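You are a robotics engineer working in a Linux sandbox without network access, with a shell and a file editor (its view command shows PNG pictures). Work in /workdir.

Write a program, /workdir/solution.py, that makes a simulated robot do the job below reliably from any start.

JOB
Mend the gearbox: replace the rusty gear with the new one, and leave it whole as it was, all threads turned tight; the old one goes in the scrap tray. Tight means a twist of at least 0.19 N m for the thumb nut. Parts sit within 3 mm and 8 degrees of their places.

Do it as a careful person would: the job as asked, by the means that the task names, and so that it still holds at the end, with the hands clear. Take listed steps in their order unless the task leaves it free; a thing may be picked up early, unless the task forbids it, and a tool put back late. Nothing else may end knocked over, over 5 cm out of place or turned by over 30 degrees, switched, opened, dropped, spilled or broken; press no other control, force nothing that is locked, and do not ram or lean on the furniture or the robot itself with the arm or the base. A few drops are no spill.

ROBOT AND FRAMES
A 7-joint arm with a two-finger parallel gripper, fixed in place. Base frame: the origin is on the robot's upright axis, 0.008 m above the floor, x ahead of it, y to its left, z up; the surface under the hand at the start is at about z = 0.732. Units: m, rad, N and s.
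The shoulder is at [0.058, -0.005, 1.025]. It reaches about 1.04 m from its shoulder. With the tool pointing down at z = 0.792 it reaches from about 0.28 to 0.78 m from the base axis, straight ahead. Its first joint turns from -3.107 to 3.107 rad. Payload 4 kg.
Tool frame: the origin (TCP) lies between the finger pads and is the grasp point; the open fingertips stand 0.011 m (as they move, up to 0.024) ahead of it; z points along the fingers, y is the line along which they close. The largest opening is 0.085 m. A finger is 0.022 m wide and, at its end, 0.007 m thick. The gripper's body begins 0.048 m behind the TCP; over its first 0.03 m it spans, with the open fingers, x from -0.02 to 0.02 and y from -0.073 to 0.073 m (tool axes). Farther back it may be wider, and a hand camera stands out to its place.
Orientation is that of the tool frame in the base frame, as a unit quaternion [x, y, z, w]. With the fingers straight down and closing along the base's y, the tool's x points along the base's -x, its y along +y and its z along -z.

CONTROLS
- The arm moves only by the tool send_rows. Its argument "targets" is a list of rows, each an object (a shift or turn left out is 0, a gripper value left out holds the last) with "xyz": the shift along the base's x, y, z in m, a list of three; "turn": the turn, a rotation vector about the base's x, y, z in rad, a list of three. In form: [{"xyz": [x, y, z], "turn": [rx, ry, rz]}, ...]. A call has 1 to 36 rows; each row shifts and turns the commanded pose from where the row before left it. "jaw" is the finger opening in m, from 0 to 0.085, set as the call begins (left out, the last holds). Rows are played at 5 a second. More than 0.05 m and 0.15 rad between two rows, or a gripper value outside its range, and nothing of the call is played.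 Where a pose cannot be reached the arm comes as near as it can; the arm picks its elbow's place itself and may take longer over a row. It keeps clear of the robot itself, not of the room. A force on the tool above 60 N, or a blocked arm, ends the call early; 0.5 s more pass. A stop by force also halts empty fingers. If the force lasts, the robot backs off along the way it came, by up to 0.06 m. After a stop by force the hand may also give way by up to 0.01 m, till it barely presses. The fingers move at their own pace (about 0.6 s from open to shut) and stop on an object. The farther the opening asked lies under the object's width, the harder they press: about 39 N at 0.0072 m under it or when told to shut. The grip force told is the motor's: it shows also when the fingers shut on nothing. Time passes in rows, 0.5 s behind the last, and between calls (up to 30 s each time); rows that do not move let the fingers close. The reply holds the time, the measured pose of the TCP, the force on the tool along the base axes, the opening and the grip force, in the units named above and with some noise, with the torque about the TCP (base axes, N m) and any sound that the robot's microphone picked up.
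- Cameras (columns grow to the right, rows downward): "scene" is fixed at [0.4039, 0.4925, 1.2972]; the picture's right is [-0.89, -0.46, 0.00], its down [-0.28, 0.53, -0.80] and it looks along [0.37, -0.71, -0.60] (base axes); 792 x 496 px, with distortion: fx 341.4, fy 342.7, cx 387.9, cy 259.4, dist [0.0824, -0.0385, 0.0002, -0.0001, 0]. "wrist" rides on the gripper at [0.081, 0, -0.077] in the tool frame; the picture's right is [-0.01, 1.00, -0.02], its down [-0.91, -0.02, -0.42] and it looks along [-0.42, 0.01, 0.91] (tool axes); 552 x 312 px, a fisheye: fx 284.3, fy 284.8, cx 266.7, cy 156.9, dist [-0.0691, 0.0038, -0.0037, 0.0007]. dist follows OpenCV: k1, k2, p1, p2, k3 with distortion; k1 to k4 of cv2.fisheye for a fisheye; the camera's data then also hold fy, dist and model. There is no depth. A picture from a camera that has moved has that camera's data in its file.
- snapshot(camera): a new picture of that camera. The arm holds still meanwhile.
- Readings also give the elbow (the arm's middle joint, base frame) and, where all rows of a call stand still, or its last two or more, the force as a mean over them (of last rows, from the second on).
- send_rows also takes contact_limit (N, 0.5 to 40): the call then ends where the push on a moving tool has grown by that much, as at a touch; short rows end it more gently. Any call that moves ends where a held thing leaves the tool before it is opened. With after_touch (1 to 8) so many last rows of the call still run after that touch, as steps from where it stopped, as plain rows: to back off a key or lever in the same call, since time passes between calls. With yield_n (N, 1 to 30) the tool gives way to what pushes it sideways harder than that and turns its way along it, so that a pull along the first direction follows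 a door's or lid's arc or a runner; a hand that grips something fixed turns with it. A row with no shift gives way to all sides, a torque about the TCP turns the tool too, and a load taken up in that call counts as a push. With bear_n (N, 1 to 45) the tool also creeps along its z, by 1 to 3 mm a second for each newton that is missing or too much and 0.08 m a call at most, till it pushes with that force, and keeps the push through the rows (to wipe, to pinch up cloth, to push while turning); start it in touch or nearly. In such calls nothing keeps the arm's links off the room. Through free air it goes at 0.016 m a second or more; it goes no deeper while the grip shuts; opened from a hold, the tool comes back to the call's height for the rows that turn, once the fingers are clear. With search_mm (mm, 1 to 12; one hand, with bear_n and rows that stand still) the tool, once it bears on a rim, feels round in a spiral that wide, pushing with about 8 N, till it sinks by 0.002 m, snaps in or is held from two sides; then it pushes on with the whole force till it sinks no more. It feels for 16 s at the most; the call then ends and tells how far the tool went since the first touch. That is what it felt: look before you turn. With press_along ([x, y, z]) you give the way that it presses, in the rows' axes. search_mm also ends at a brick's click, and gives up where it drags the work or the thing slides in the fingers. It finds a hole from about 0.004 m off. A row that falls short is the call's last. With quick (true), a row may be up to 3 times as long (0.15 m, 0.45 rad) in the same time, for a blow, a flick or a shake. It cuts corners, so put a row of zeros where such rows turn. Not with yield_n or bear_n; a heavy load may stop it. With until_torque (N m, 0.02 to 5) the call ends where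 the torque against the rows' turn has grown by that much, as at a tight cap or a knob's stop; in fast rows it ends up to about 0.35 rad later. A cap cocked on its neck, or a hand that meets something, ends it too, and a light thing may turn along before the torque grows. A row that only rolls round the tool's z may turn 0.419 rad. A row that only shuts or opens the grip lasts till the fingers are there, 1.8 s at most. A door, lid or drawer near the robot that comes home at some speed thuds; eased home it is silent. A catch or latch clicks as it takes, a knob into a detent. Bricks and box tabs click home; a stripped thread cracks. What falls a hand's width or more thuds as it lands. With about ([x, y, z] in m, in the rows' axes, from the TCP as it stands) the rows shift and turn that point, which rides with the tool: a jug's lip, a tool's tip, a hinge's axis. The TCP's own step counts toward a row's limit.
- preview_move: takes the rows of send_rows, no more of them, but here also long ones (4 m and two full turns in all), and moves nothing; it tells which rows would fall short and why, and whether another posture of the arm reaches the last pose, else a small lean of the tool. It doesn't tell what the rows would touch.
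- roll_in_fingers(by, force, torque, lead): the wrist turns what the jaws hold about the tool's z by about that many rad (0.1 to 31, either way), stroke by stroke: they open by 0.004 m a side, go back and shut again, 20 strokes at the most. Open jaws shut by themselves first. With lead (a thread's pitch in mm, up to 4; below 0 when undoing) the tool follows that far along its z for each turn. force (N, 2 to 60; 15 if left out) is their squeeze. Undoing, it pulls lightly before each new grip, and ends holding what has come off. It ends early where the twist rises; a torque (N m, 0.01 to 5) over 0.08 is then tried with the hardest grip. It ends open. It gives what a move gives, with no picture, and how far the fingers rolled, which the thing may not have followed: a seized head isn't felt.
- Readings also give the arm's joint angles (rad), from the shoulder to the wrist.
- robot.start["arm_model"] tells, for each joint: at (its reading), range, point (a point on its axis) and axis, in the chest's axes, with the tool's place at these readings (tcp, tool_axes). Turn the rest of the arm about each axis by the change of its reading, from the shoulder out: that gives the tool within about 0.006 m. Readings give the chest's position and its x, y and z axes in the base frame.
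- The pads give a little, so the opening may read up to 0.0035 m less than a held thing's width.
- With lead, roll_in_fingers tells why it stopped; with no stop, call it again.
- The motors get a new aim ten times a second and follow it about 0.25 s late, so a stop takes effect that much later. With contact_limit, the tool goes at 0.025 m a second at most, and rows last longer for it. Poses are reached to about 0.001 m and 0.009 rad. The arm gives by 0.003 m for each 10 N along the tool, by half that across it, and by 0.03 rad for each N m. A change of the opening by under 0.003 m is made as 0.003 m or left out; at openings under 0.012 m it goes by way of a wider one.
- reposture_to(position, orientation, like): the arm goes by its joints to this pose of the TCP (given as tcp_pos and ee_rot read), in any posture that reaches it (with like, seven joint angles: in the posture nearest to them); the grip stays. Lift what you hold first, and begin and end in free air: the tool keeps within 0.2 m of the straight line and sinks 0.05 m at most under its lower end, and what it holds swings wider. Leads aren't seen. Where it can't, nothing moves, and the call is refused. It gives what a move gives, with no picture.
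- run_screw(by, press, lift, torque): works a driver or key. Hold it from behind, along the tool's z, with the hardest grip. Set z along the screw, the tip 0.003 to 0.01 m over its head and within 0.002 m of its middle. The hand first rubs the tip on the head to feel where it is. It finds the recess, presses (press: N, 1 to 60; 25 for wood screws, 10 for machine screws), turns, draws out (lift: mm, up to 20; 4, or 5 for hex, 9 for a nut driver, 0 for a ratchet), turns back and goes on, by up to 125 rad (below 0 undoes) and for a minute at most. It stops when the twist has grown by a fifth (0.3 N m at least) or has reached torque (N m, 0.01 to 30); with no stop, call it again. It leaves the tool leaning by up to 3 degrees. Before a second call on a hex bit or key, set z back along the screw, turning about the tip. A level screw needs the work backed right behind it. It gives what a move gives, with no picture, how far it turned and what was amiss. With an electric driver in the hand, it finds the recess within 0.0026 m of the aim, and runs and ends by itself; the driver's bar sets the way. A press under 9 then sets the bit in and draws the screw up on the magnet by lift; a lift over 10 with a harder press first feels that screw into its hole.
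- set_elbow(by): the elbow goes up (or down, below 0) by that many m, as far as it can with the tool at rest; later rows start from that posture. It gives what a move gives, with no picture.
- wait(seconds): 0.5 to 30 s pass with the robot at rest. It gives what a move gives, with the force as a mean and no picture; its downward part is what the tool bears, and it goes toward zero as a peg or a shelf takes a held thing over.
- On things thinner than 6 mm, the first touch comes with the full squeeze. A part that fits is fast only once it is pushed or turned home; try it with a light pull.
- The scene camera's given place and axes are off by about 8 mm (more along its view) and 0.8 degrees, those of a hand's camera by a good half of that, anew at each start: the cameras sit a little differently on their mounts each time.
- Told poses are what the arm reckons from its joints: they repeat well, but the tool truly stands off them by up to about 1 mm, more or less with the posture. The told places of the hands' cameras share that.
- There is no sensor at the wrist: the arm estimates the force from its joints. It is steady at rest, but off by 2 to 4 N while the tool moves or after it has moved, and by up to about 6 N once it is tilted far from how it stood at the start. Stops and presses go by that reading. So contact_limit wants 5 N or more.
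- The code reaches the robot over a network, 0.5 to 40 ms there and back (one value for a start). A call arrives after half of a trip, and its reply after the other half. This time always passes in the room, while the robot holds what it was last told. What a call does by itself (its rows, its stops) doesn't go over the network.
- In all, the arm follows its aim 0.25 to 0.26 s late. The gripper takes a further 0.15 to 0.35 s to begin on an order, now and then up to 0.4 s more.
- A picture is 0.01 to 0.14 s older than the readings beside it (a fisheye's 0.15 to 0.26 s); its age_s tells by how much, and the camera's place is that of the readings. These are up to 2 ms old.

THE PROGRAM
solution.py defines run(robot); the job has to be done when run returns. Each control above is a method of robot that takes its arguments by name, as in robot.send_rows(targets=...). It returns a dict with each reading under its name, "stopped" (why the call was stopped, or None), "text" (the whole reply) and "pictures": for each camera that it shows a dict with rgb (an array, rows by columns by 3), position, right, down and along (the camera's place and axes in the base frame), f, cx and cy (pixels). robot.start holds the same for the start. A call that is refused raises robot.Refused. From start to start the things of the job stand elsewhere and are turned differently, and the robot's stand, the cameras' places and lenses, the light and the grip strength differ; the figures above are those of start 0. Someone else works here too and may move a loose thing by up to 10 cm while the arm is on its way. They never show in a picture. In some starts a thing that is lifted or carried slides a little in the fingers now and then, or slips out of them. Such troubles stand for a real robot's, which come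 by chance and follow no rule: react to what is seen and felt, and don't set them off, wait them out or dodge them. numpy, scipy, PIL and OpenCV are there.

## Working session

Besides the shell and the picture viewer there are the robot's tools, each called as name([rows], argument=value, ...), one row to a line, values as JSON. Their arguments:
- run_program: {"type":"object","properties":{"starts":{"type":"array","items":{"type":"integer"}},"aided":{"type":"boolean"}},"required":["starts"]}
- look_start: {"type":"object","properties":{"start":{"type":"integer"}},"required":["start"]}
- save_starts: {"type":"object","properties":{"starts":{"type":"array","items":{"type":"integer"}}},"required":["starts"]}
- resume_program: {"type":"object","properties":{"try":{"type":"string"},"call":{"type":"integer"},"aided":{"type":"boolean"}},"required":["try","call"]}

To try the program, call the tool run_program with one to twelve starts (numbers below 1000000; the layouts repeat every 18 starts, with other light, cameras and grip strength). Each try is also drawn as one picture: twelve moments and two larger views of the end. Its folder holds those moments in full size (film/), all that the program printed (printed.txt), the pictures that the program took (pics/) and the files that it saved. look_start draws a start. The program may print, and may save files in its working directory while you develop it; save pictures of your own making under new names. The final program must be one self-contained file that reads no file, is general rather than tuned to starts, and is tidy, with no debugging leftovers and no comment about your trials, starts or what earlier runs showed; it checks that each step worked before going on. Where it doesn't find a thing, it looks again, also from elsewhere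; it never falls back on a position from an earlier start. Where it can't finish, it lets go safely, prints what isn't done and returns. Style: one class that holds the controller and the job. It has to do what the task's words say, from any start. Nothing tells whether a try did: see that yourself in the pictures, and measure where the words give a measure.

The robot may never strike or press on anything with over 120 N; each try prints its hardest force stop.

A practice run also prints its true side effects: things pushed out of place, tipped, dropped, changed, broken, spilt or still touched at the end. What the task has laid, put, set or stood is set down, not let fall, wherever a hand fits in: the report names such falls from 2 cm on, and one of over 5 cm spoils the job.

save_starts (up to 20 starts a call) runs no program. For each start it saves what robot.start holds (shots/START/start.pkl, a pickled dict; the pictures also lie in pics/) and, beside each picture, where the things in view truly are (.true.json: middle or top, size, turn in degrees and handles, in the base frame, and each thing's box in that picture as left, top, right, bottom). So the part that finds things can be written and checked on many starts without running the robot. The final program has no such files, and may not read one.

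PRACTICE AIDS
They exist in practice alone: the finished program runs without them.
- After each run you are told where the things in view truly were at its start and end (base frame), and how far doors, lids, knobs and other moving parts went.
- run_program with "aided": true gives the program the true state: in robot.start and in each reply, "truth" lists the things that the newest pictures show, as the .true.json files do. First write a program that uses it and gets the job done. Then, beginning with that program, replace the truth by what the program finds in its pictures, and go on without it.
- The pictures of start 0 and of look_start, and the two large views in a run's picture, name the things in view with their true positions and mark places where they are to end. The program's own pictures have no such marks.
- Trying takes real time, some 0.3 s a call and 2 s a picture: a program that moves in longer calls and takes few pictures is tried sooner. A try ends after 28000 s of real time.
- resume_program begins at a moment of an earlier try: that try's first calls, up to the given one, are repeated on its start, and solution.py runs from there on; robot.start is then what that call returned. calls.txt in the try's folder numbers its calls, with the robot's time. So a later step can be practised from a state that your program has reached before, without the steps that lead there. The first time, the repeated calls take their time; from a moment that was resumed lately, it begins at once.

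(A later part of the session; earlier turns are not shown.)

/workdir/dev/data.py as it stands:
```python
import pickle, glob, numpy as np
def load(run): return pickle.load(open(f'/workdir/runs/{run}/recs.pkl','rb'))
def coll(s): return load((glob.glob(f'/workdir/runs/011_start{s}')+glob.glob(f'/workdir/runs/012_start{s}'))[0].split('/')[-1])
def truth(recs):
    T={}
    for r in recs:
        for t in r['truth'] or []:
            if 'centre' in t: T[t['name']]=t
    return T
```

View /workdir/pics/a.png

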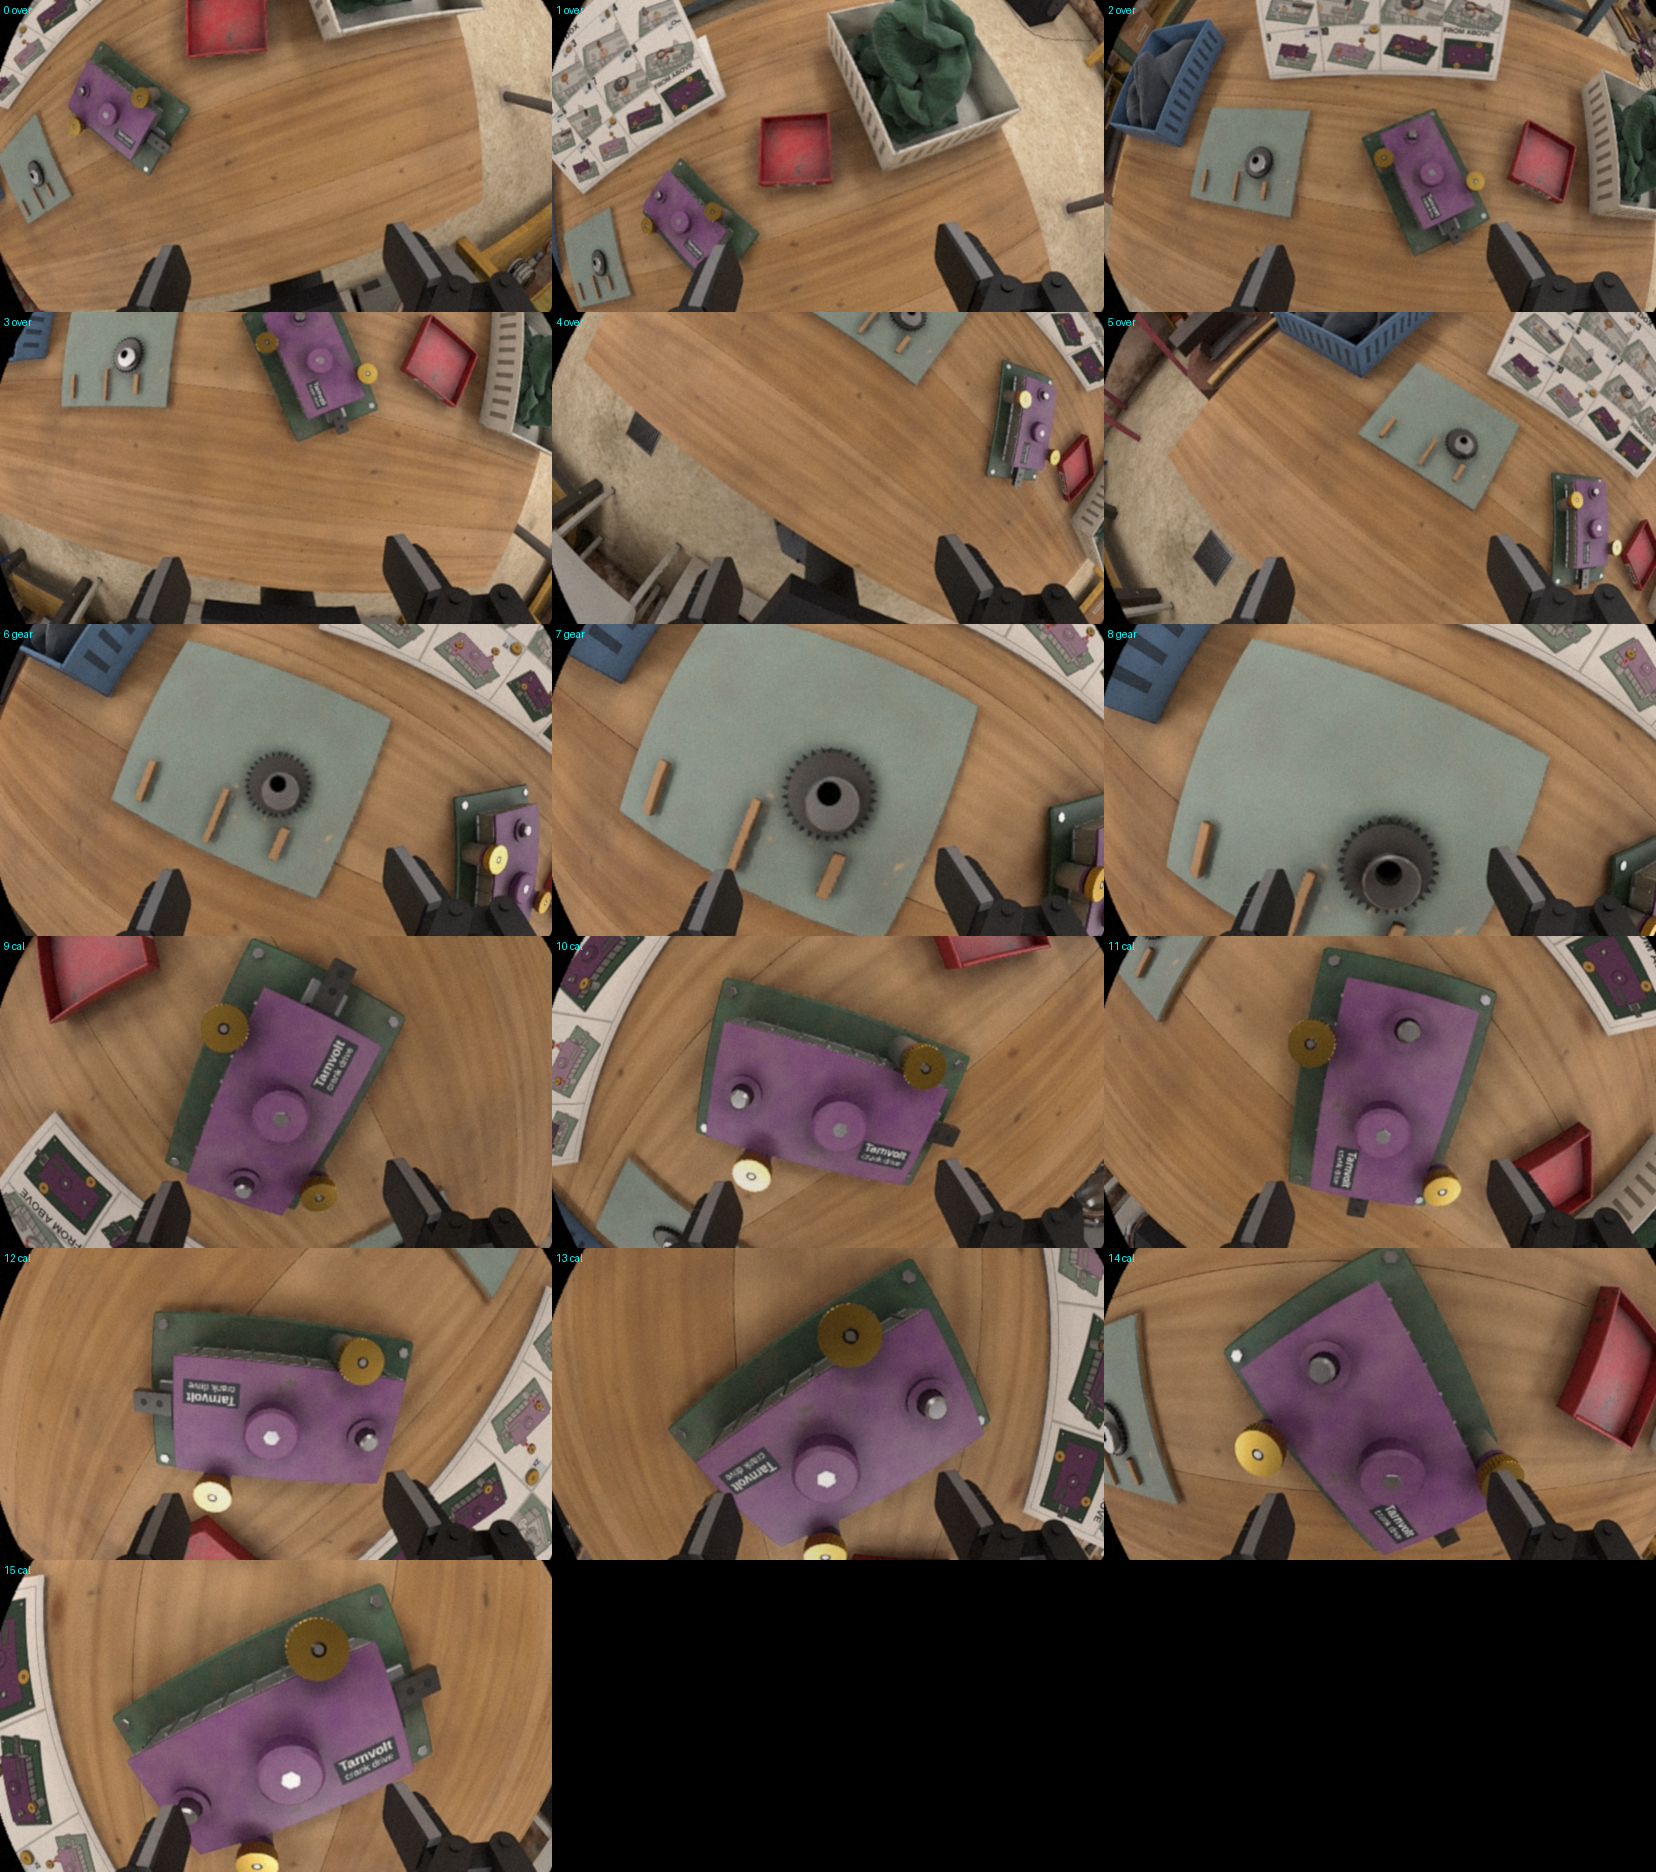

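View /workdir/pics/b.png

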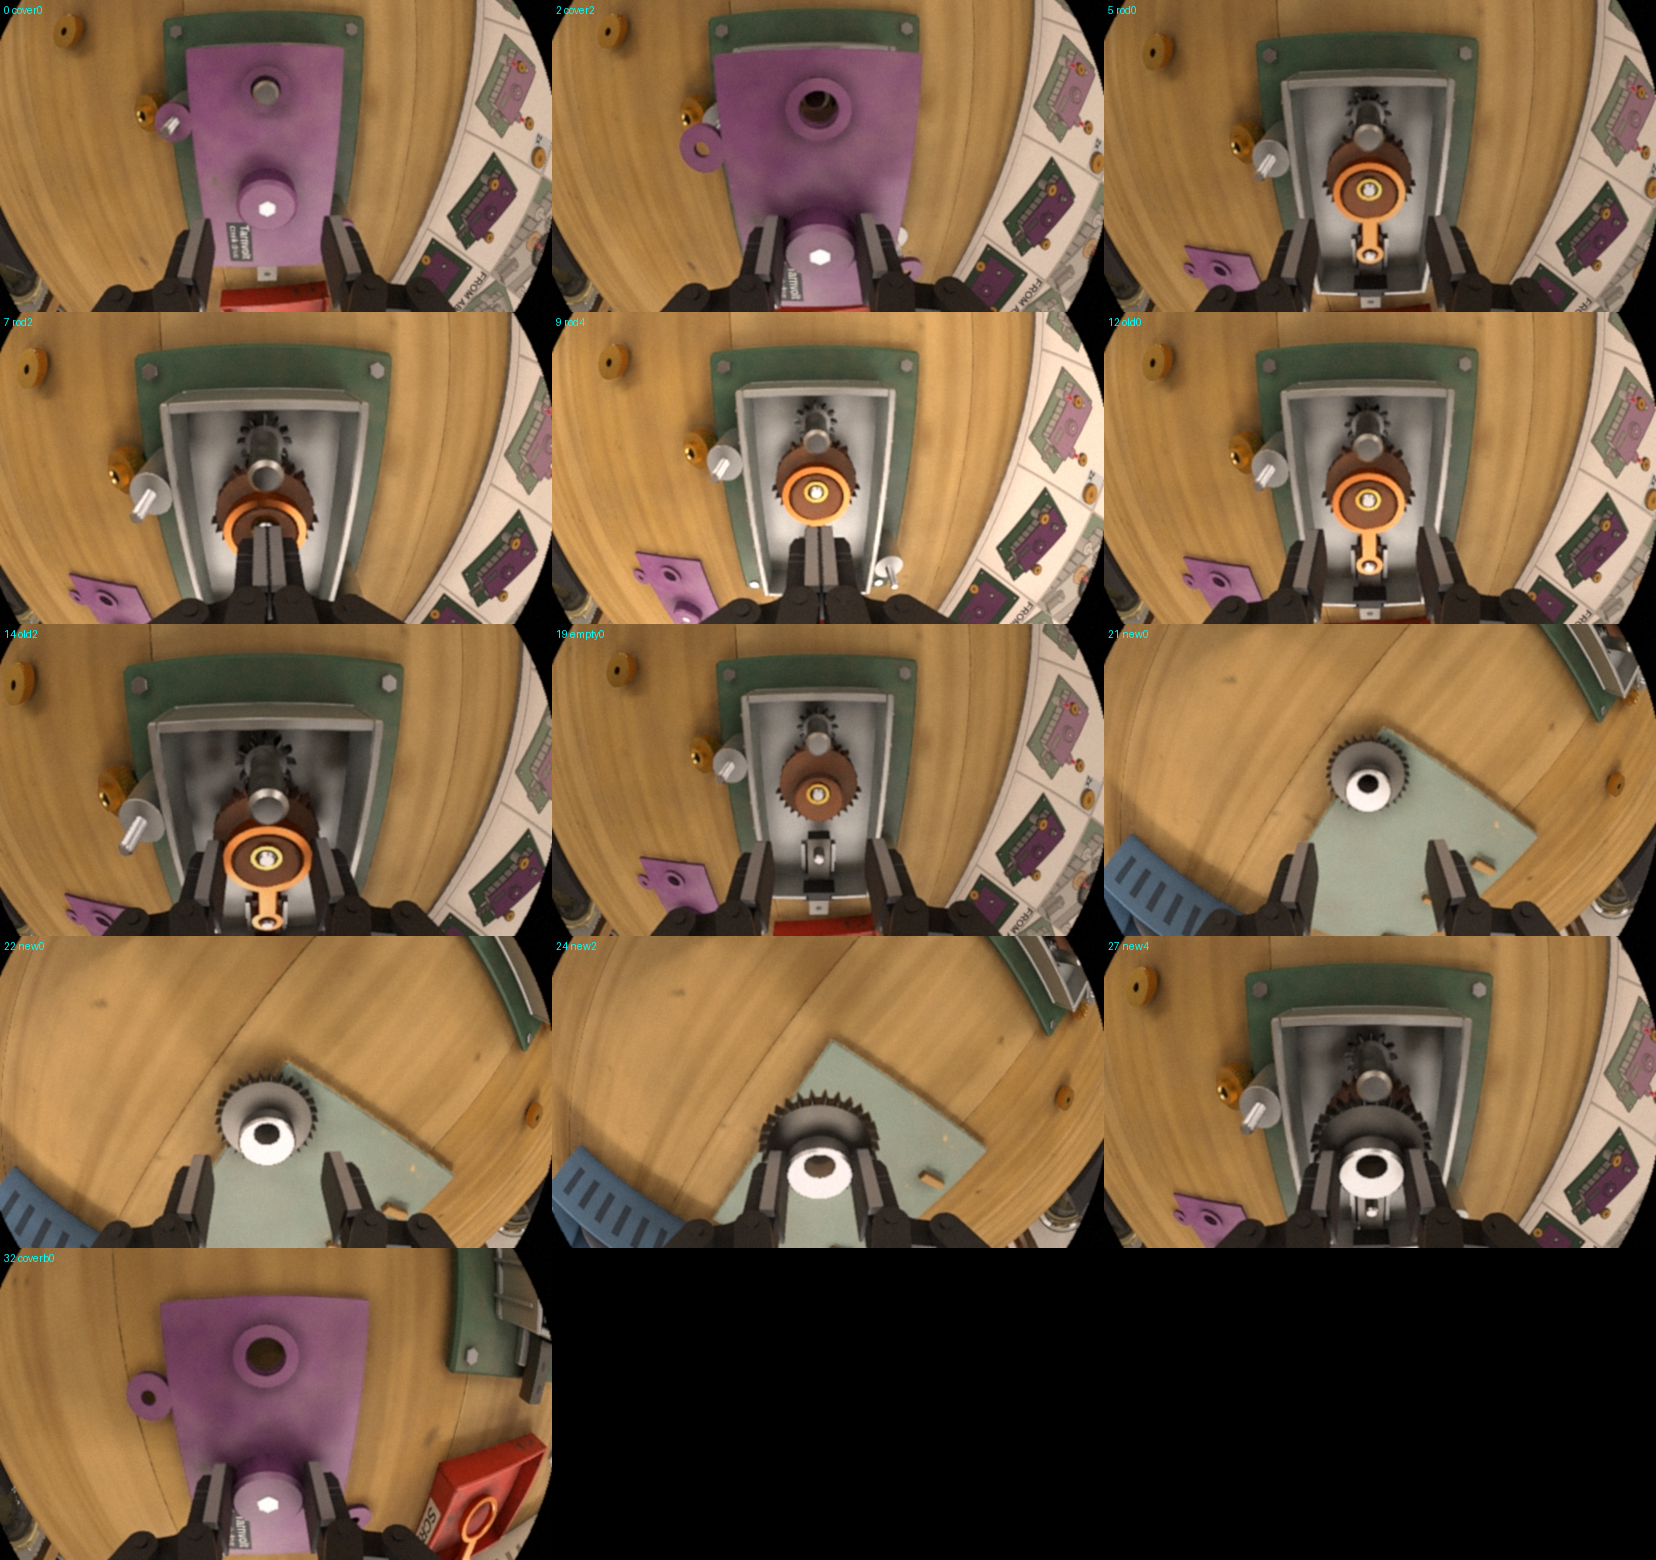

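```bash
cd /workdir; python3 - <<'E'
import sys; sys.path.insert(0,'dev')
from data import *
import cv2
r=load('010_start0')
p=r[5]['pic']; print({k:v for k,v in p.items() if k!='rgb'})
def crop(p,x0,y0,x1,y1,s=4):
    return cv2.resize(np.asarray(p['rgb'])[y0:y1,x0:x1],None,fx=s,fy=s,interpolation=cv2.INTER_CUBIC)
a=crop(r[20]['pic'],130,10,400,312,3); b=crop(r[15]['pic'],130,10,400,312,3)
cv2.imwrite('pics/a.png',np.hstack([a,b])[...,::-1])
E
```

```text
{'position': array([0.5671, 0.1343, 0.8974]), 'right': array([ 0.9961, -0.0855,  0.0198]), 'down': array([-0.0859, -0.9037,  0.4195]), 'along': array([-0.0179, -0.4196, -0.9076]), 'f': 284.3, 'cx': 266.7, 'cy': 156.9, 'fy': 284.8, 'dist': array([-0.0691,  0.0038, -0.0037,  0.0007]), 'model': 'fisheye', 'age_s': 0.185}
```

View /workdir/pics/a.png

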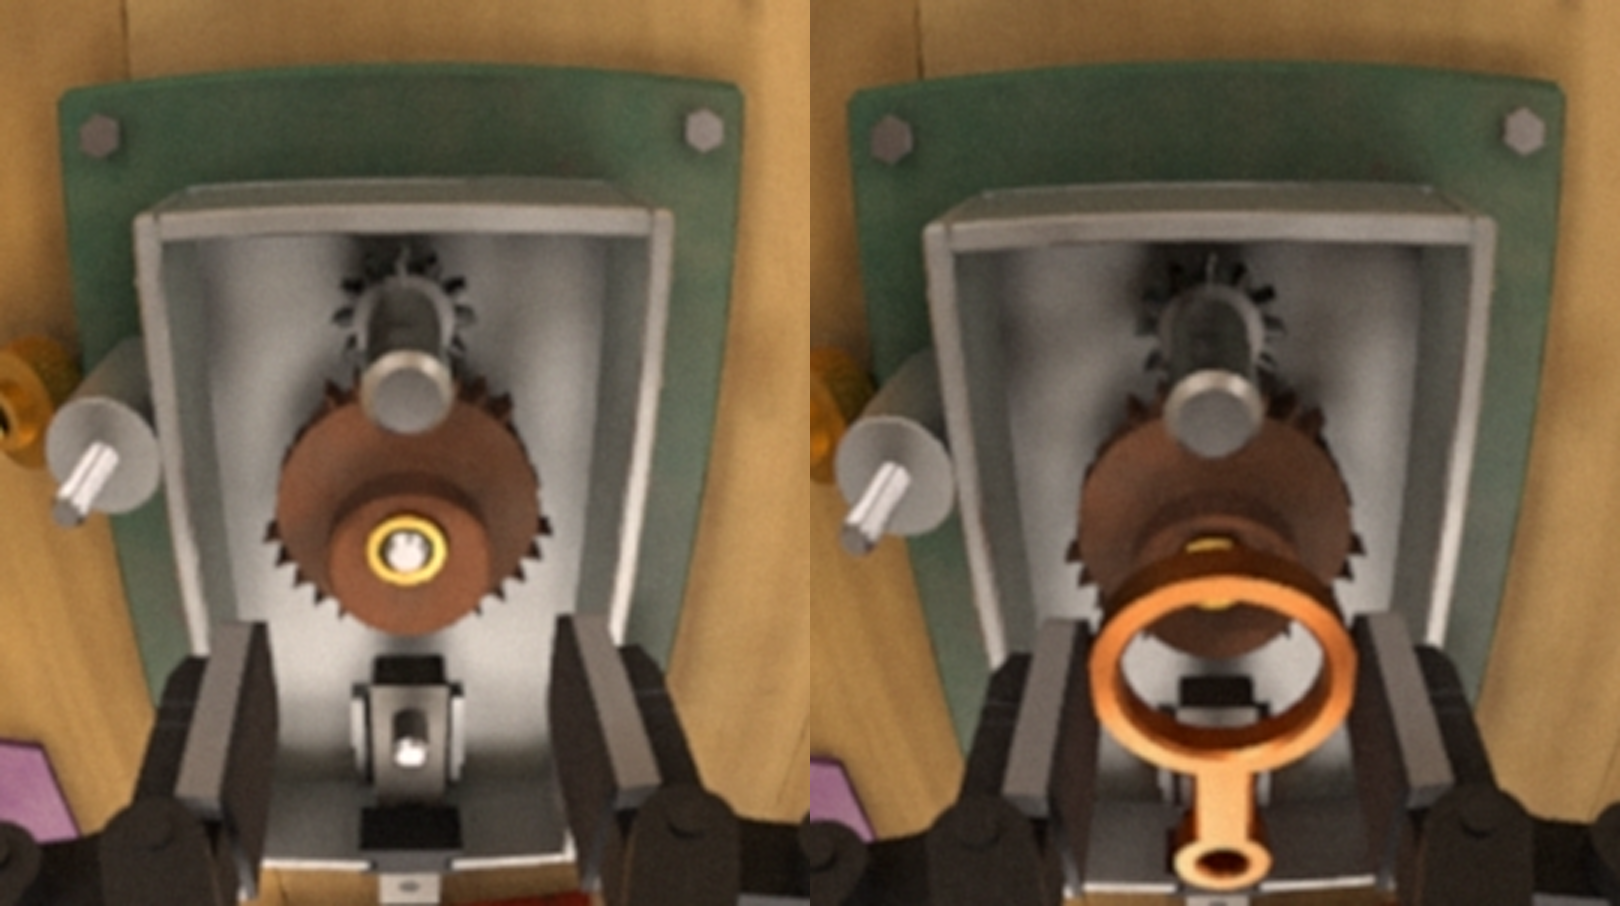

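```bash
cd /workdir; ls runs/010_start0 | head -20; cat runs/010_start0/solution.py 2>/dev/null | tail -70; python3 - <<'E'
import sys; sys.path.insert(0,'dev')
from data import *
r=load('010_start0')
for i in (0,5,20):
    print(i)
    for t in r[i]['truth']:
        if 'corners' not in t: print('  ',t)
E
```

```text
calls.txt
film
film.png
pics
printed.txt
recs.pkl
solution.py
    def show(tag, *names):
        print(tag, brief(a.last), [t[:4] for t in tr(a.snap(tag), *names)])
    def lower(p, R, top=0.012):
        a.goto(np.array(p) + [0, 0, top], R)
        return a.goto(np.array(p) - [0, 0, 0.004], R, step=0.002, contact_limit=6)
    # cover
    a.goto(W(0, 0, 0.11), R, jaw=0.05); show('cover0', 'cover')
    a.goto(W(0, 0, 0.073), R, step=0.02)
    a.rows([{}], jaw=0.0); pc = a.p; show('cover1', 'cover')
    a.goto(W(0, 0, 0.10), R, step=0.005); show('cover2', 'cover')
    a.goto([0.40, -0.1, T + 0.10], R)
    lower([0.40, -0.1, T + 0.031], R); pc2 = a.p; show('cover3', 'cover')
    a.rows([{}], jaw=0.05)
    a.goto([0.40, -0.1, T + 0.11], R); show('cover4', 'cover')
    # rod
    a.goto(W(-0.014, 0, 0.09), R, jaw=0.05); show('rod0', 'rod')
    a.goto(W(-0.014, 0, 0.0285 + 0.023), R, step=0.005, contact_limit=8); show('rod1', 'rod')
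    a.rows([{}], jaw=0.0); pr = a.p; show('rod2', 'rod')
    a.goto(pr + [0, 0, 0.014], step=0.003); show('rod3', 'rod', 'bush')
    a.goto(W(-0.014, 0, 0.10)); show('rod4', 'rod')
    a.goto([0.42, 0.04, T + 0.10], R)
    lower([0.42, 0.04, T + 0.0245], R); pr2 = a.p; show('rod5', 'rod')
    a.rows([{}], jaw=0.05)
    a.goto([0.42, 0.04, T + 0.09], R); show('rod6', 'rod')
    # old gear
    a.goto(W(-0.014, 0, 0.09), R, jaw=0.042); show('old0', 'rusty')
    a.goto(W(-0.014, 0, 0.0285 + 0.024), R, step=0.005, contact_limit=8); show('old1', 'rusty')
    a.rows([{}], jaw=0.0); pg = a.p; show('old2', 'rusty')
    a.goto(pg + [0, 0, 0.024], step=0.003); show('old3', 'rusty', 'bush', 'pinion')
    a.goto(W(-0.014, 0, 0.105)); show('old4', 'rusty', 'bush')
    a.goto([0.555, -0.171, T + 0.105], R)
    lower([0.555, -0.171, T + 0.004 + 0.0335], R); show('old5', 'rusty')
    a.rows([{}], jaw=0.042)
    a.goto([0.555, -0.171, T + 0.11], R); show('old6', 'rusty')
    a.goto(W(-0.014, 0, 0.11), R); show('empty0', 'bush', 'pinion')
    a.goto(W(-0.014, 0, 0.085), R); show('empty1', 'bush', 'pinion')
    a.goto(W(-0.014, 0, 0.11), R)
    # new gear
    gy = math.radians(126)
    e = np.array([0.644 + 0.006 * math.cos(gy), 0.304 + 0.006 * math.sin(gy), 0.741])
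    a.goto(e + [0, 0, 0.10], down(gy), jaw=0.05); show('new0', 'gear ')
    a.goto(e + [0, 0, 0.06], down(gy)); show('new0', 'gear ')
    a.goto(e + [0, 0, 0.0335], step=0.005, contact_limit=8)
    a.rows([{}], jaw=0.0); show('new1', 'gear ')
    a.goto(e + [0, 0, 0.10], step=0.02); show('new2', 'gear ')
    a.goto([pg[0], pg[1], T + 0.109], R)
    a.goto(pg + [0, 0, 0.024], R, step=0.01); show('new3', 'bush'); print(get(a.snap(), 'gear'))
    r = a.goto(pg - [0, 0, 0.003], R, step=0.002, contact_limit=6); print('insert', brief(r), pg)
    if a.p[2] > pg[2] + 0.003:
        r = a.rows([{}] * 3, bear_n=8, search_mm=4); print(short(r))
        r = a.goto([a.p[0], a.p[1], pg[2] - 0.003], R, step=0.002, contact_limit=6); print('insert', brief(r), pg)
    print(get(a.snap('new4'), 'gear'))
    a.rows([{}], jaw=0.042)
    a.goto(W(-0.014, 0, 0.10), R); print(get(a.snap('new5'), 'gear'))
    # rod back
    a.goto(pr2 + [0, 0, 0.075], R, jaw=0.05); a.goto(pr2, R, step=0.02); a.rows([{}], jaw=0.0); show('rodb0', 'rod')
    a.goto(pr2 + [0, 0, 0.075], R); a.goto([pr[0], pr[1], T + 0.10], R); a.goto(pr + [0, 0, 0.014], R, step=0.01); show('rodb1', 'rod')
    r = a.goto(pr - [0, 0, 0.003], R, step=0.002, contact_limit=6); print('insert', brief(r), pr)
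    if a.p[2] > pr[2] + 0.003:
        r = a.rows([{}] * 3, bear_n=8, search_mm=4); print(short(r))
    a.rows([{}], jaw=0.05)
    a.goto(W(-0.014, 0, 0.10), R); show('rodb2', 'rod', 'slider')
    # cover back
    a.goto(pc2 + [0, 0, 0.07], R, jaw=0.05); a.goto(pc2, R, step=0.02); a.rows([{}], jaw=0.0); show('coverb0', 'cover')
    a.goto(pc2 + [0, 0, 0.07], R); a.goto(pc + [0, 0, 0.027], R); show('coverb1', 'cover')
    r = a.goto(pc - [0, 0, 0.003], R, step=0.002, contact_limit=6); print('insert', brief(r), pc)
    if a.p[2] > pc[2] + 0.003:
        r = a.rows([{}] * 3, bear_n=8, search_mm=4); print(short(r))
    a.rows([{}], jaw=0.05)
    a.goto(W(0, 0, 0.11), R); show('coverb2', 'cover')
0
   {'name': 'gear case', 'centre': [0.559, 0.04, 0.763], 'size': [0.2, 0.13, 0.061], 'yaw': -94.0, 'tilt': 0, 'foot_top_z': [0.732, 0.793]}
   {'name': 'gear', 'centre': [0.644, 0.304, 0.75], 'size': [0.055, 0.056, 0.018], 'yaw': 126.0, 'tilt': 0, 'foot_top_z': [0.741, 0.759]}
   {'name': 'drive pinion', 'centre': [0.563, 0.097, 0.772], 'size': [0.024, 0.024, 0.041], 'yaw': -94.0, 'tilt': 0, 'foot_top_z': [0.751, 0.792]}
   {'name': 'drive slider', 'centre': [0.554, -0.025, 0.76], 'size': [0.086, 0.016, 0.022], 'yaw': -94.0, 'tilt': 0, 'foot_top_z': [0.748, 0.771]}
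   {'name': 'gear case cover', 'centre': [0.559, 0.045, 0.784], 'size': [0.148, 0.122, 0.019], 'yaw': -94.0, 'tilt': 0, 'foot_top_z': [0.775, 0.794]}
   {'name': 'thumb nut', 'centre': [0.483, 0.083, 0.745], 'size': [0.026, 0.026, 0.015], 'yaw': -48.0, 'tilt': 156, 'foot_top_z': [0.73, 0.759]}
   {'name': 'thumb nut', 'centre': [0.42, 0.16, 0.74], 'size': [0.026, 0.026, 0.015], 'yaw': 107.0, 'tilt': 0, 'foot_top_z': [0.732, 0.747]}
   {'name': 'scrap tray', 'top': [0.555, -0.165, 0.736], 'size': [0.1, 0.1], 'yaw': -88.0}
   {'name': 'scrap tray', 'centre': [0.555, -0.165, 0.745], 'size': [0.11, 0.11, 0.025], 'yaw': -88.0, 'tilt': 0, 'foot_top_z': [0.732, 0.757]}
   {'name': 'gearbox leaflet', 'centre': [0.817, 0.033, 0.865], 'size': [0.42, 0.193, 0.265], 'yaw': -101.0, 'tilt': 0, 'foot_top_z': [0.732, 0.998]}
   {'name': 'gear board', 'centre': [0.56, 0.378, 0.741], 'size': [0.22, 0.18, 0.017], 'yaw': -88.0, 'tilt': 0, 'foot_top_z': [0.732, 0.749]}
   {'name': 'small laundry basket', 'centre': [0.668, -0.385, 0.777], 'size': [0.24, 0.265, 0.09], 'yaw': -92.0, 'tilt': 0, 'foot_top_z': [0.732, 0.822]}
5
   {'name': 'gear case', 'centre': [0.559, 0.04, 0.763], 'size': [0.2, 0.13, 0.061], 'yaw': -94.0, 'tilt': 0, 'foot_top_z': [0.732, 0.793]}
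   {'name': 'gear bush', 'centre': [0.56, 0.06, 0.761], 'size': [0.013, 0.013, 0.02], 'yaw': -94.0, 'tilt': 0, 'foot_top_z': [0.751, 0.771]}
   {'name': 'gear', 'centre': [0.644, 0.304, 0.75], 'size': [0.055, 0.056, 0.018], 'yaw': 126.0, 'tilt': 0, 'foot_top_z': [0.741, 0.759]}
   {'name': 'drive pinion', 'centre': [0.563, 0.097, 0.772], 'size': [0.024, 0.024, 0.041], 'yaw': -94.0, 'tilt': 0, 'foot_top_z': [0.751, 0.792]}
   {'name': 'drive slider', 'centre': [0.554, -0.025, 0.76], 'size': [0.086, 0.016, 0.022], 'yaw': -94.0, 'tilt': 0, 'foot_top_z': [0.748, 0.771]}
   {'name': 'connecting rod', 'centre': [0.558, 0.037, 0.763], 'size': [0.074, 0.04, 0.008], 'yaw': -94.0, 'tilt': 0, 'foot_top_z': [0.759, 0.767]}
   {'name': 'slider wiper', 'centre': [0.553, -0.027, 0.767], 'size': [0.01, 0.024, 0.014], 'yaw': -94.0, 'tilt': 0, 'foot_top_z': [0.759, 0.774]}
   {'name': 'gear case cover', 'centre': [0.401, -0.096, 0.742], 'size': [0.148, 0.122, 0.019], 'yaw': -94.0, 'tilt': 0, 'foot_top_z': [0.732, 0.751]}
   {'name': 'thumb nut', 'centre': [0.483, 0.083, 0.745], 'size': [0.026, 0.026, 0.015], 'yaw': -48.0, 'tilt': 156, 'foot_top_z': [0.73, 0.759]}
   {'name': 'thumb nut', 'centre': [0.42, 0.16, 0.74], 'size': [0.026, 0.026, 0.015], 'yaw': 107.0, 'tilt': 0, 'foot_top_z': [0.732, 0.747]}
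   {'name': 'rusty gear', 'centre': [0.56, 0.06, 0.76], 'size': [0.055, 0.055, 0.018], 'yaw': -94.0, 'tilt': 0, 'foot_top_z': [0.751, 0.769]}
   {'name': 'scrap tray', 'top': [0.555, -0.165, 0.736], 'size': [0.1, 0.1], 'yaw': -88.0}
   {'name': 'scrap tray', 'centre': [0.555, -0.165, 0.745], 'size': [0.11, 0.11, 0.025], 'yaw': -88.0, 'tilt': 0, 'foot_top_z': [0.732, 0.757]}
   {'name': 'gearbox leaflet', 'centre': [0.817, 0.033, 0.865], 'size': [0.42, 0.193, 0.265], 'yaw': -101.0, 'tilt': 0, 'foot_top_z': [0.732, 0.998]}
   {'name': 'gear board', 'centre': [0.56, 0.378, 0.741], 'size': [0.22, 0.18, 0.017], 'yaw': -88.0, 'tilt': 0, 'foot_top_z': [0.732, 0.749]}
20
   {'name': 'gear case', 'centre': [0.559, 0.04, 0.763], 'size': [0.2, 0.13, 0.061], 'yaw': -94.0, 'tilt': 0, 'foot_top_z': [0.732, 0.793]}
   {'name': 'gear bush', 'centre': [0.56, 0.06, 0.761], 'size': [0.013, 0.013, 0.02], 'yaw': -94.0, 'tilt': 0, 'foot_top_z': [0.751, 0.771]}
   {'name': 'gear', 'centre': [0.644, 0.304, 0.75], 'size': [0.055, 0.056, 0.018], 'yaw': 126.0, 'tilt': 0, 'foot_top_z': [0.741, 0.759]}
   {'name': 'drive pinion', 'centre': [0.563, 0.097, 0.772], 'size': [0.024, 0.024, 0.041], 'yaw': -94.0, 'tilt': 0, 'foot_top_z': [0.751, 0.792]}
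   {'name': 'drive slider', 'centre': [0.554, -0.024, 0.76], 'size': [0.086, 0.016, 0.022], 'yaw': -95.0, 'tilt': 0, 'foot_top_z': [0.749, 0.771]}
   {'name': 'connecting rod', 'centre': [0.554, -0.187, 0.752], 'size': [0.074, 0.04, 0.008], 'yaw': -95.0, 'tilt': 18, 'foot_top_z': [0.736, 0.768]}
   {'name': 'slider wiper', 'centre': [0.554, -0.026, 0.767], 'size': [0.01, 0.024, 0.014], 'yaw': -95.0, 'tilt': 0, 'foot_top_z': [0.759, 0.774]}
   {'name': 'gear case cover', 'centre': [0.401, -0.096, 0.742], 'size': [0.148, 0.122, 0.019], 'yaw': -94.0, 'tilt': 0, 'foot_top_z': [0.732, 0.751]}
   {'name': 'thumb nut', 'centre': [0.483, 0.083, 0.745], 'size': [0.026, 0.026, 0.015], 'yaw': -49.0, 'tilt': 156, 'foot_top_z': [0.73, 0.759]}
   {'name': 'thumb nut', 'centre': [0.42, 0.16, 0.74], 'size': [0.026, 0.026, 0.015], 'yaw': 107.0, 'tilt': 0, 'foot_top_z': [0.732, 0.747]}
   {'name': 'rusty gear', 'centre': [0.561, 0.06, 0.76], 'size': [0.055, 0.055, 0.018], 'yaw': -94.0, 'tilt': 0, 'foot_top_z': [0.751, 0.769]}
   {'name': 'scrap tray', 'top': [0.555, -0.165, 0.736], 'size': [0.1, 0.1], 'yaw': -88.0}
   {'name': 'scrap tray', 'centre': [0.555, -0.165, 0.745], 'size': [0.11, 0.11, 0.025], 'yaw': -88.0, 'tilt': 0, 'foot_top_z': [0.732, 0.757]}
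   {'name': 'gearbox leaflet', 'centre': [0.817, 0.033, 0.865], 'size': [0.42, 0.193, 0.265], 'yaw': -101.0, 'tilt': 0, 'foot_top_z': [0.732, 0.998]}
   {'name': 'gear board', 'centre': [0.56, 0.378, 0.741], 'size': [0.22, 0.18, 0.017], 'yaw': -88.0, 'tilt': 0, 'foot_top_z': [0.732, 0.749]}
```

```bash
mkdir -p /workdir/src; cd /workdir; cat > dev/v0.py <<'E'
import math
import cv2
import numpy as np
from scipy.spatial.transform import Rotation as Rot
MM = 1e-3

def disc(x, y, r, z0, z1, edges='tb', hole=False):
    a = np.linspace(0, 2 * math.pi, max(14, int(r * 3.5)), endpoint=False)
    out = np.stack([np.cos(a), np.sin(a)], -1)
    return dict(rim=([x, y] + r * out) * MM, out=-out if hole else out, z=(z0 * MM, z1 * MM), edges=edges, hole=hole,
                within=lambda p: np.hypot(p[..., 0] - x * MM, p[..., 1] - y * MM) < r * MM)

def box(x0, x1, y0, y1, z0, z1, edges='tb', hole=False, n=None):
    rim, out = [], []
    corners = np.array([[x0, y0], [x1, y0], [x1, y1], [x0, y1]], float)
    for a, b in zip(corners, np.roll(corners, -1, 0)):
        length = np.linalg.norm(b - a)
        along = (b - a) / length
        steps = np.linspace(min(4, length / 3), length - min(4, length / 3), max(2, int(round(length / 10)) * 10 // 4))
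        rim += list(a + steps[:, None] * along)
        out += [[along[1], -along[0]]] * len(steps)
    out = np.array(out)
    return dict(rim=np.array(rim) * MM, out=-out if hole else out, z=(z0 * MM, z1 * MM), edges=edges, hole=hole,
                within=lambda p: (p[..., 0] > x0 * MM) & (p[..., 0] < x1 * MM) & (p[..., 1] > y0 * MM) & (p[..., 1] < y1 * MM))

def inside(solids, p):
    hit = np.zeros(p.shape[:-1], bool)
    for s in solids:
        here = s['within'](p) & (p[..., 2] > s['z'][0]) & (p[..., 2] < s['z'][1])
        hit = hit & ~here if s['hole'] else hit | here
    return hit

def outline(solids):
    """points, outward normals, top flag, side height"""
    pts, outs, tops, tall, idx = [], [], [], [], []
    for i, s in enumerate(solids):
        for e in s['edges']:
            n = len(s['rim'])
            pts.append(np.c_[s['rim'], np.full(n, s['z'][e == 't'])]); outs.append(np.c_[s['out'], np.zeros(n)])
            tops.append(np.full(n, e == 't')); tall.append(np.full(n, s['z'][1] - s['z'][0])); idx.append(np.full(n, i))
    return [np.concatenate(v) for v in (pts, outs, tops, tall, idx)]

def make_view(pic, tcp, quat, jaw):
    rgb = np.asarray(pic['rgb']).astype(np.float32) / 255
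    lab = cv2.cvtColor(rgb, cv2.COLOR_RGB2Lab)
    u, _, vt = np.linalg.svd(np.array([pic['right'], pic['down'], pic['along']], float))
    return dict(rgb=rgb, lab=lab, R=u @ vt, C=np.array(pic['position'], float), f=np.array([pic['f'], pic['fy']]), c=np.array([pic['cx'], pic['cy']]),
                k=np.array(pic['dist']), tcp=np.array(tcp), tool=Rot.from_quat(quat).as_matrix(), jaw=jaw)

def camera(v, mount):
    return Rot.from_rotvec(mount[3:6]).as_matrix() @ v['R'], v['C'] + v['R'].T @ mount[:3]

def project(v, mount, X):
    R, C = camera(v, mount)
    c = (X - C) @ R.T
    r = np.maximum(np.hypot(c[..., 0], c[..., 1]), 1e-9)
    th = np.arctan2(r, c[..., 2]); t2 = th * th; k = v['k']
    d = th * (1 + t2 * (k[0] + t2 * (k[1] + t2 * (k[2] + t2 * k[3])))) / r
    d = np.where(th < 1.3, d, 1e3)
    if len(mount) > 6: return v['c'] + mount[7:9] + v['f'] * (1 + mount[6]) * d[..., None] * c[..., :2]
    return v['c'] + v['f'] * d[..., None] * c[..., :2]

def tip(jaw): return np.interp(jaw, [0.008, 0.026, 0.036, 0.056, 0.07, 0.085], [0.025, 0.0244, 0.0236, 0.0205, 0.017, 0.0115])

def fingers(jaw):
    h, t = jaw / MM / 2, tip(jaw) / MM
    out = []
    for s in (-1, 1):
        for x, y0, y1, z0, z1 in ((12.5, h - 1, h + 10, t - 45, t + 1.5), (15, h + 4, h + 24, t - 60, t - 17), (21, h + 4, h + 60, t - 90, t - 38)):
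            out.append(box(-x, x, min(s * y0, s * y1), max(s * y0, s * y1), z0, z1, ''))
    return out

STEPS = np.r_[0.8, np.arange(2, 12, 1.5), np.arange(12, 100, 3)] * MM

def in_sight(v, mount, X, blockers):
    C = camera(v, mount)[1]
    ray = C - X; ray /= np.linalg.norm(ray, axis=-1, keepdims=True)
    uv = project(v, mount, X)
    h, w = v['lab'].shape[:2]
    ok = (uv[:, 0] > 4) & (uv[:, 0] < w - 5) & (uv[:, 1] > 4) & (uv[:, 1] < h - 5) & (np.linalg.norm(uv - v['c'], axis=1) < 270)
    for solids, R, p in blockers:
        ok &= ~inside(solids, (X[:, None] + ray[:, None] * STEPS[:, None] - p) @ R).any(1)
    ok &= ~inside(fingers(v['jaw']), (C - ray[:, None] * np.arange(0.07, 0.15, 0.002)[:, None] - v['tcp']) @ v['tool']).any(1)
    return ok

def usable(v, mount, solids, R, p, others=()):
    P, N, top, tall, idx = outline(solids)
    X, Nw, up = P @ R.T + p, N @ R.T, R[:, 2]
    ray = camera(v, mount)[1] - X
    dist = np.linalg.norm(ray, axis=1)
    side = (Nw * ray).sum(1) / dist * tall / dist * v['f'][0]
    ok = np.where(top, (side < 0.3) | (side > 4), side > 0.3)
    ok &= ~inside(solids, P + 0.7 * MM * N + np.where(top, -0.3, 0.3)[:, None] * [0, 0, MM])
    ok &= inside(solids, P - 0.3 * MM * N + np.where(top, -0.3, 0.3)[:, None] * [0, 0, MM])
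    ok &= in_sight(v, mount, X + 0.3 * MM * (Nw + up), [(solids, R, p), *others])
    return ok

def normals(v, mount, X, T):
    uv = project(v, mount, X)
    t = project(v, mount, X + T * 1e-4) - uv
    t /= np.linalg.norm(t, axis=-1, keepdims=True) + 1e-12
    return uv, np.stack([t[..., 1], -t[..., 0]], -1)

def find_edges(v, uv, n, reach):
    s = np.arange(-reach - 1.5, reach + 1.51, 0.5)
    t = np.stack([-n[:, 1], n[:, 0]], -1)
    prof = 0
    for k in (-1, 0, 1):
        q = (uv[:, None] + s[:, None] * n[:, None] + k * t[:, None]).astype(np.float32)
        prof = prof + cv2.remap(v['lab'], q[..., 0], q[..., 1], cv2.INTER_CUBIC, borderMode=cv2.BORDER_REPLICATE) / 3
    g = np.linalg.norm((prof[:, 4:] - prof[:, :-4]) * [1, 1.5, 1.5], axis=-1) / 2
    s = s[2:-2]
    mid = g[:, 1:-1]
    peak = (mid >= g[:, :-2]) & (mid > g[:, 2:])
    val = np.where(peak, np.minimum(mid, 8 + 0.2 * mid) * np.exp(-0.5 * (s[1:-1] / reach) ** 2), 0)
    j = val.argmax(1); i = np.arange(len(j))
    a, b, c = g[i, j], g[i, j + 1], g[i, j + 2]
    off = s[j + 1] + 0.25 * (a - c) / np.minimum(a - 2 * b + c, -1e-6)
    st = np.where(val[i, j] > 0, b, 0)
    return np.where(st > 0, off, 0), st

def draw(v, pts, scale=3, crop=None):
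    im = cv2.resize((v['rgb'] * 255).astype(np.uint8), None, fx=scale, fy=scale, interpolation=cv2.INTER_CUBIC)
    for uv, col in pts:
        for q in uv: cv2.circle(im, tuple(np.round(((q + 0.5) * scale - 0.5) * 16).astype(int).tolist()), 16, col, -1, cv2.LINE_AA, 4)
    if crop: im = im[crop[1] * scale:crop[3] * scale, crop[0] * scale:crop[2] * scale]
    return im
def view(r): return make_view(r['pic'], r['tcp_pos'], r['ee_rot'], r['grip_width'])
def rz(a): return Rot.from_rotvec([0, 0, a]).as_matrix()
E
cat > dev/ba.py <<'E'
import sys; sys.path.insert(0,'/workdir/dev')
from data import *; from v0 import *
import scipy.sparse as sp
D=dict(bx=100,by=65,bz=8,x0=-79,x1=69,cy=39,c0=42,c1=46,kr=17,kz=59,br=11.5,bzz=50,pr=6.3,pz=60,nr=13,n0=51,nz=61,nx=40,ny=50,px=-57,hr=3.2)
def closed(d):
    g=lambda k:d[k]
    s=[box(-d['bx'],d['bx'],-d['by'],d['by'],0,d['bz'],'tb'),box(d['x0'],d['x1'],-d['cy'],d['cy'],5,d['c0'],''),box(60,108,-8,8,16,26,''),
       box(d['x0'],d['x1'],-d['cy'],d['cy'],d['c0'],d['c1']),disc(0,0,d['kr'],46,d['kz'],'t'),disc(d['px'],0,d['br'],46,d['bzz'],''),disc(d['px'],0,d['pr'],46,d['pz'],'t')]
    for k in(-1,1): s+=[disc(k*d['nx'],k*d['ny'],11,5,51,''),disc(k*d['nx'],k*d['ny'],d['nr'],d['n0'],d['nz'],'t'),disc(k*d['nx'],k*d['ny'],d['hr'],d['nz']-.5,d['nz']+.001,'t',hole=True)]
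    return s
def solve(starts,D,freeD,reaches,state=None,intr=False,verbose=True):
    data={}
    for s in starts:
        recs=coll(s); t=truth(recs)['gear case']; touch=[r for r in recs if r['tag']=='touch']
        data[s]=([view(r) for r in recs if r['tag']=='cal'],t)
    if state is None: state={}
    for s in starts:
        t=data[s][1]
        if s not in state: state[s]=np.r_[t['centre'][:2],t['foot_top_z'][0],math.radians(t['yaw']),np.zeros(9)]
    for reach in reaches:
        sol=closed(D); P,N,top,tall,idx=outline(sol); dP=[]
        for k in freeD:
            d=dict(D); d[k]+=1e-4; o=outline(closed(d))[0]; dP.append((o-P)/1e-4 if o.shape==P.shape else 0*P)
        nD=len(freeD); n=13*len(starts)+nD; H=np.zeros((n,n)); b=np.zeros(n); stats=[]
        for si,s in enumerate(starts):
            x=state[s]; res=[]
            for v in data[s][0]:
                R=rz(x[3]); ok=usable(v,x[4:],sol,R,x[:3])
                uv,nn=normals(v,x[4:],P[ok]@R.T+x[:3],np.cross([0,0,1],N[ok])@R.T)
                off,st=find_edges(v,uv,nn,reach); w=np.clip(st/6,0,1)**2/(1+(off/(reach/4))**2)
                J=[]
                for j in range(13):
                    y=x.copy(); y[j]+=1e-6; J.append(((project(v,y[4:],P[ok]@rz(y[3]).T+y[:3])-uv)*nn).sum(1)/1e-6)
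                for d in dP: J.append(((project(v,x[4:],(P+d*1e-2)[ok]@R.T+x[:3])-uv)*nn).sum(1)/1e-2)
                J=np.array(J).T; ii=np.r_[13*si+np.arange(13),n-nD+np.arange(nD)].astype(int)
                H[np.ix_(ii,ii)]+=J.T@(J*w[:,None]); b[ii]+=J.T@(w*off); res.append(off[st>3]); stats.append(np.c_[idx[ok],top[ok],off,st])
            sig=np.r_[1,1,1e-5,1,[.002]*3,[.004]*3,[.01,2,2] if intr else [1e-7]*3]; t=data[s][1]
            ii=13*si+np.arange(13); H[ii,ii]+=1/sig**2; e=x.copy(); e[:4]=0; b[ii]-=e/sig**2
        ii=n-nD+np.arange(nD); H[ii,ii]+=1
        dx=np.linalg.solve(H,b)
        for si,s in enumerate(starts): state[s]=state[s]+dx[13*si:13*si+13]
        for j,k in enumerate(freeD): D[k]+=dx[n-nD+j]
        stats=np.concatenate(stats); print(reach,'mad',np.median(abs(stats[stats[:,3]>3,2])).round(3))
    if verbose:
        print({k:round(v,2) for k,v in D.items()})
        for i in np.unique(stats[:,0]):
            for tp in (1,0):
                m=(stats[:,0]==i)&(stats[:,1]==tp)
                if m.any(): print(int(i),tp,m.sum(),'strong',(stats[m,3]>3).mean().round(2),'mean',np.median(stats[m&(stats[:,3]>3),2]).round(2),'mad',np.median(abs(stats[m&(stats[:,3]>3),2])).round(2))
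        for s in starts:
            t=data[s][1]; x=state[s]; print(s,'case err',((x[:2]-t['centre'][:2])*1e3).round(1),round(math.degrees(x[3])-t['yaw'],1),'mount',(x[4:7]*1e3).round(1),np.degrees(x[7:10]).round(2),x[10:].round(3))
    return state,data
if __name__=='__main__':
    S=list(range(18))
    st,data=solve(S,D,[],[14,14,10,10,7,7,5,5],verbose=False)
    st,data=solve(S,D,[k for k in D if k not in('c0','n0','br','bzz')],[4,4,3,3,2,2,2],st)
    pickle.dump((st,D),open('/workdir/dev/ba.pkl','wb'))
    ims=[]
    for s,k in((1,4),(1,5)):
        v=data[s][0][k]; x=st[s]; sol=closed(D); P=outline(sol)[0]; R=rz(x[3]); ok=usable(v,x[4:],sol,R,x[:3])
        ims.append(draw(v,[(project(v,x[4:],P[ok]@R.T+x[:3]),(0,255,255))],3,(100,0,450,312)))
    cv2.imwrite('/workdir/pics/a.png',np.hstack(ims)[...,::-1])
E
time python3 dev/ba.py
```

```text
14 mad 3.804
14 mad 2.063
10 mad 1.12
10 mad 0.867
7 mad 0.685
7 mad 0.604
5 mad 0.522
5 mad 0.491
4 mad 0.45
4 mad 0.252
3 mad 0.227
3 mad 0.223
2 mad 0.216
2 mad 0.215
2 mad 0.214
{'bx': np.float64(100.02), 'by': np.float64(64.96), 'bz': np.float64(5.93), 'x0': np.float64(-79.08), 'x1': np.float64(69.11), 'cy': np.float64(40.05), 'c0': 42, 'c1': np.float64(43.7), 'kr': np.float64(17.28), 'kz': np.float64(56.66), 'br': 11.5, 'bzz': 50, 'pr': np.float64(5.95), 'pz': np.float64(56.31), 'nr': np.float64(13.08), 'n0': 51, 'nz': np.float64(59.05), 'nx': np.float64(39.99), 'ny': np.float64(49.97), 'px': np.float64(-56.77), 'hr': np.float64(3.18)}
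0 1 11724 strong 0.99 mean -0.02 mad 0.19
0 0 1195 strong 1.0 mean 0.25 mad 0.27
3 1 10871 strong 1.0 mean -0.0 mad 0.18
3 0 1784 strong 1.0 mean 0.02 mad 0.21
4 1 6620 strong 0.27 mean -0.12 mad 1.04
6 1 2013 strong 0.99 mean -0.0 mad 0.28
8 1 4280 strong 0.99 mean 0.02 mad 0.24
9 1 1225 strong 0.99 mean -0.02 mad 0.23
11 1 4347 strong 0.99 mean -0.04 mad 0.25
12 1 1236 strong 0.99 mean -0.01 mad 0.23
0 case err [-0.5 -0.2] -0.6 mount [-2.4 -3.9 -0.6] [ 0.44  0.13 -0.05] [ 0. -0. -0.]
1 case err [ 0.1 -0.3] -0.6 mount [-0.8  1.7 -0.4] [ 0.19 -0.26 -0.15] [ 0. -0. -0.]
2 case err [0.4 0.4] -0.1 mount [ 3.  -0.  -2.9] [-0.25 -0.35 -0.1 ] [ 0. -0.  0.]
3 case err [ 0.8 -0.8] -0.7 mount [-1.   5.1  7.3] [-0.08 -0.09 -0.03] [0. 0. 0.]
4 case err [-0.2  0.5] -0.4 mount [1.6 0.4 2.7] [0.26 0.38 0.2 ] [ 0.  0. -0.]
5 case err [0.2 1.6] 0.1 mount [-3.7  0.7  2.7] [0.63 0.17 0.11] [-0.  0. -0.]
6 case err [-0.7 -0.1] -0.2 mount [-1.6 -5.2 -0.8] [-0.34  0.   -0.04] [0. 0. 0.]
7 case err [ 1.2 -0.1] -0.2 mount [ 1.1 -1.9  5.2] [-0.23  0.03 -0.01] [0. 0. 0.]
8 case err [0.5 0.2] -0.0 mount [0.  4.7 5.6] [0.26 0.06 0.03] [ 0.  0. -0.]
9 case err [0.  0.8] -0.6 mount [ 1.4 -3.5  5. ] [-0.46  0.08  0.11] [0. 0. 0.]
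10 case err [-0.4  0.4] 0.1 mount [0.3 1.8 2.2] [ 0.06  0.32 -0.05] [-0.  0. -0.]
11 case err [-1.2  0.6] -0.1 mount [-5.  -5.9  3.9] [-0.37  0.07 -0.05] [0. 0. 0.]
12 case err [-0.2  0.5] -0.5 mount [-0.9 -1.2  2.9] [0.25 0.06 0.03] [-0.  0. -0.]
13 case err [0.3 0. ] 0.5 mount [-3.9  2.5 -1.2] [-0.35 -0.36 -0.2 ] [-0.  0.  0.]
14 case err [ 0.  -0.1] -0.2 mount [-7.7 -3.2 -4.6] [ 0.15  0.19 -0.03] [ 0.  0. -0.]
15 case err [-0.1  0.8] 0.7 mount [-1.3 -0.1 -2.5] [ 0.36  0.18 -0.06] [ 0.  0. -0.]
16 case err [ 0.6 -0.2] -0.1 mount [ 3.5 -1.8  7. ] [ 0.19 -0.01  0.12] [ 0. -0. -0.]
17 case err [-0.5 -1.6] 0.5 mount [ 3.6 -3.4 12.9] [-0.32 -0.2   0.07] [-0. -0.  0.]
real	0m16.774s
user	0m16.187s
sys	0m0.854s
```

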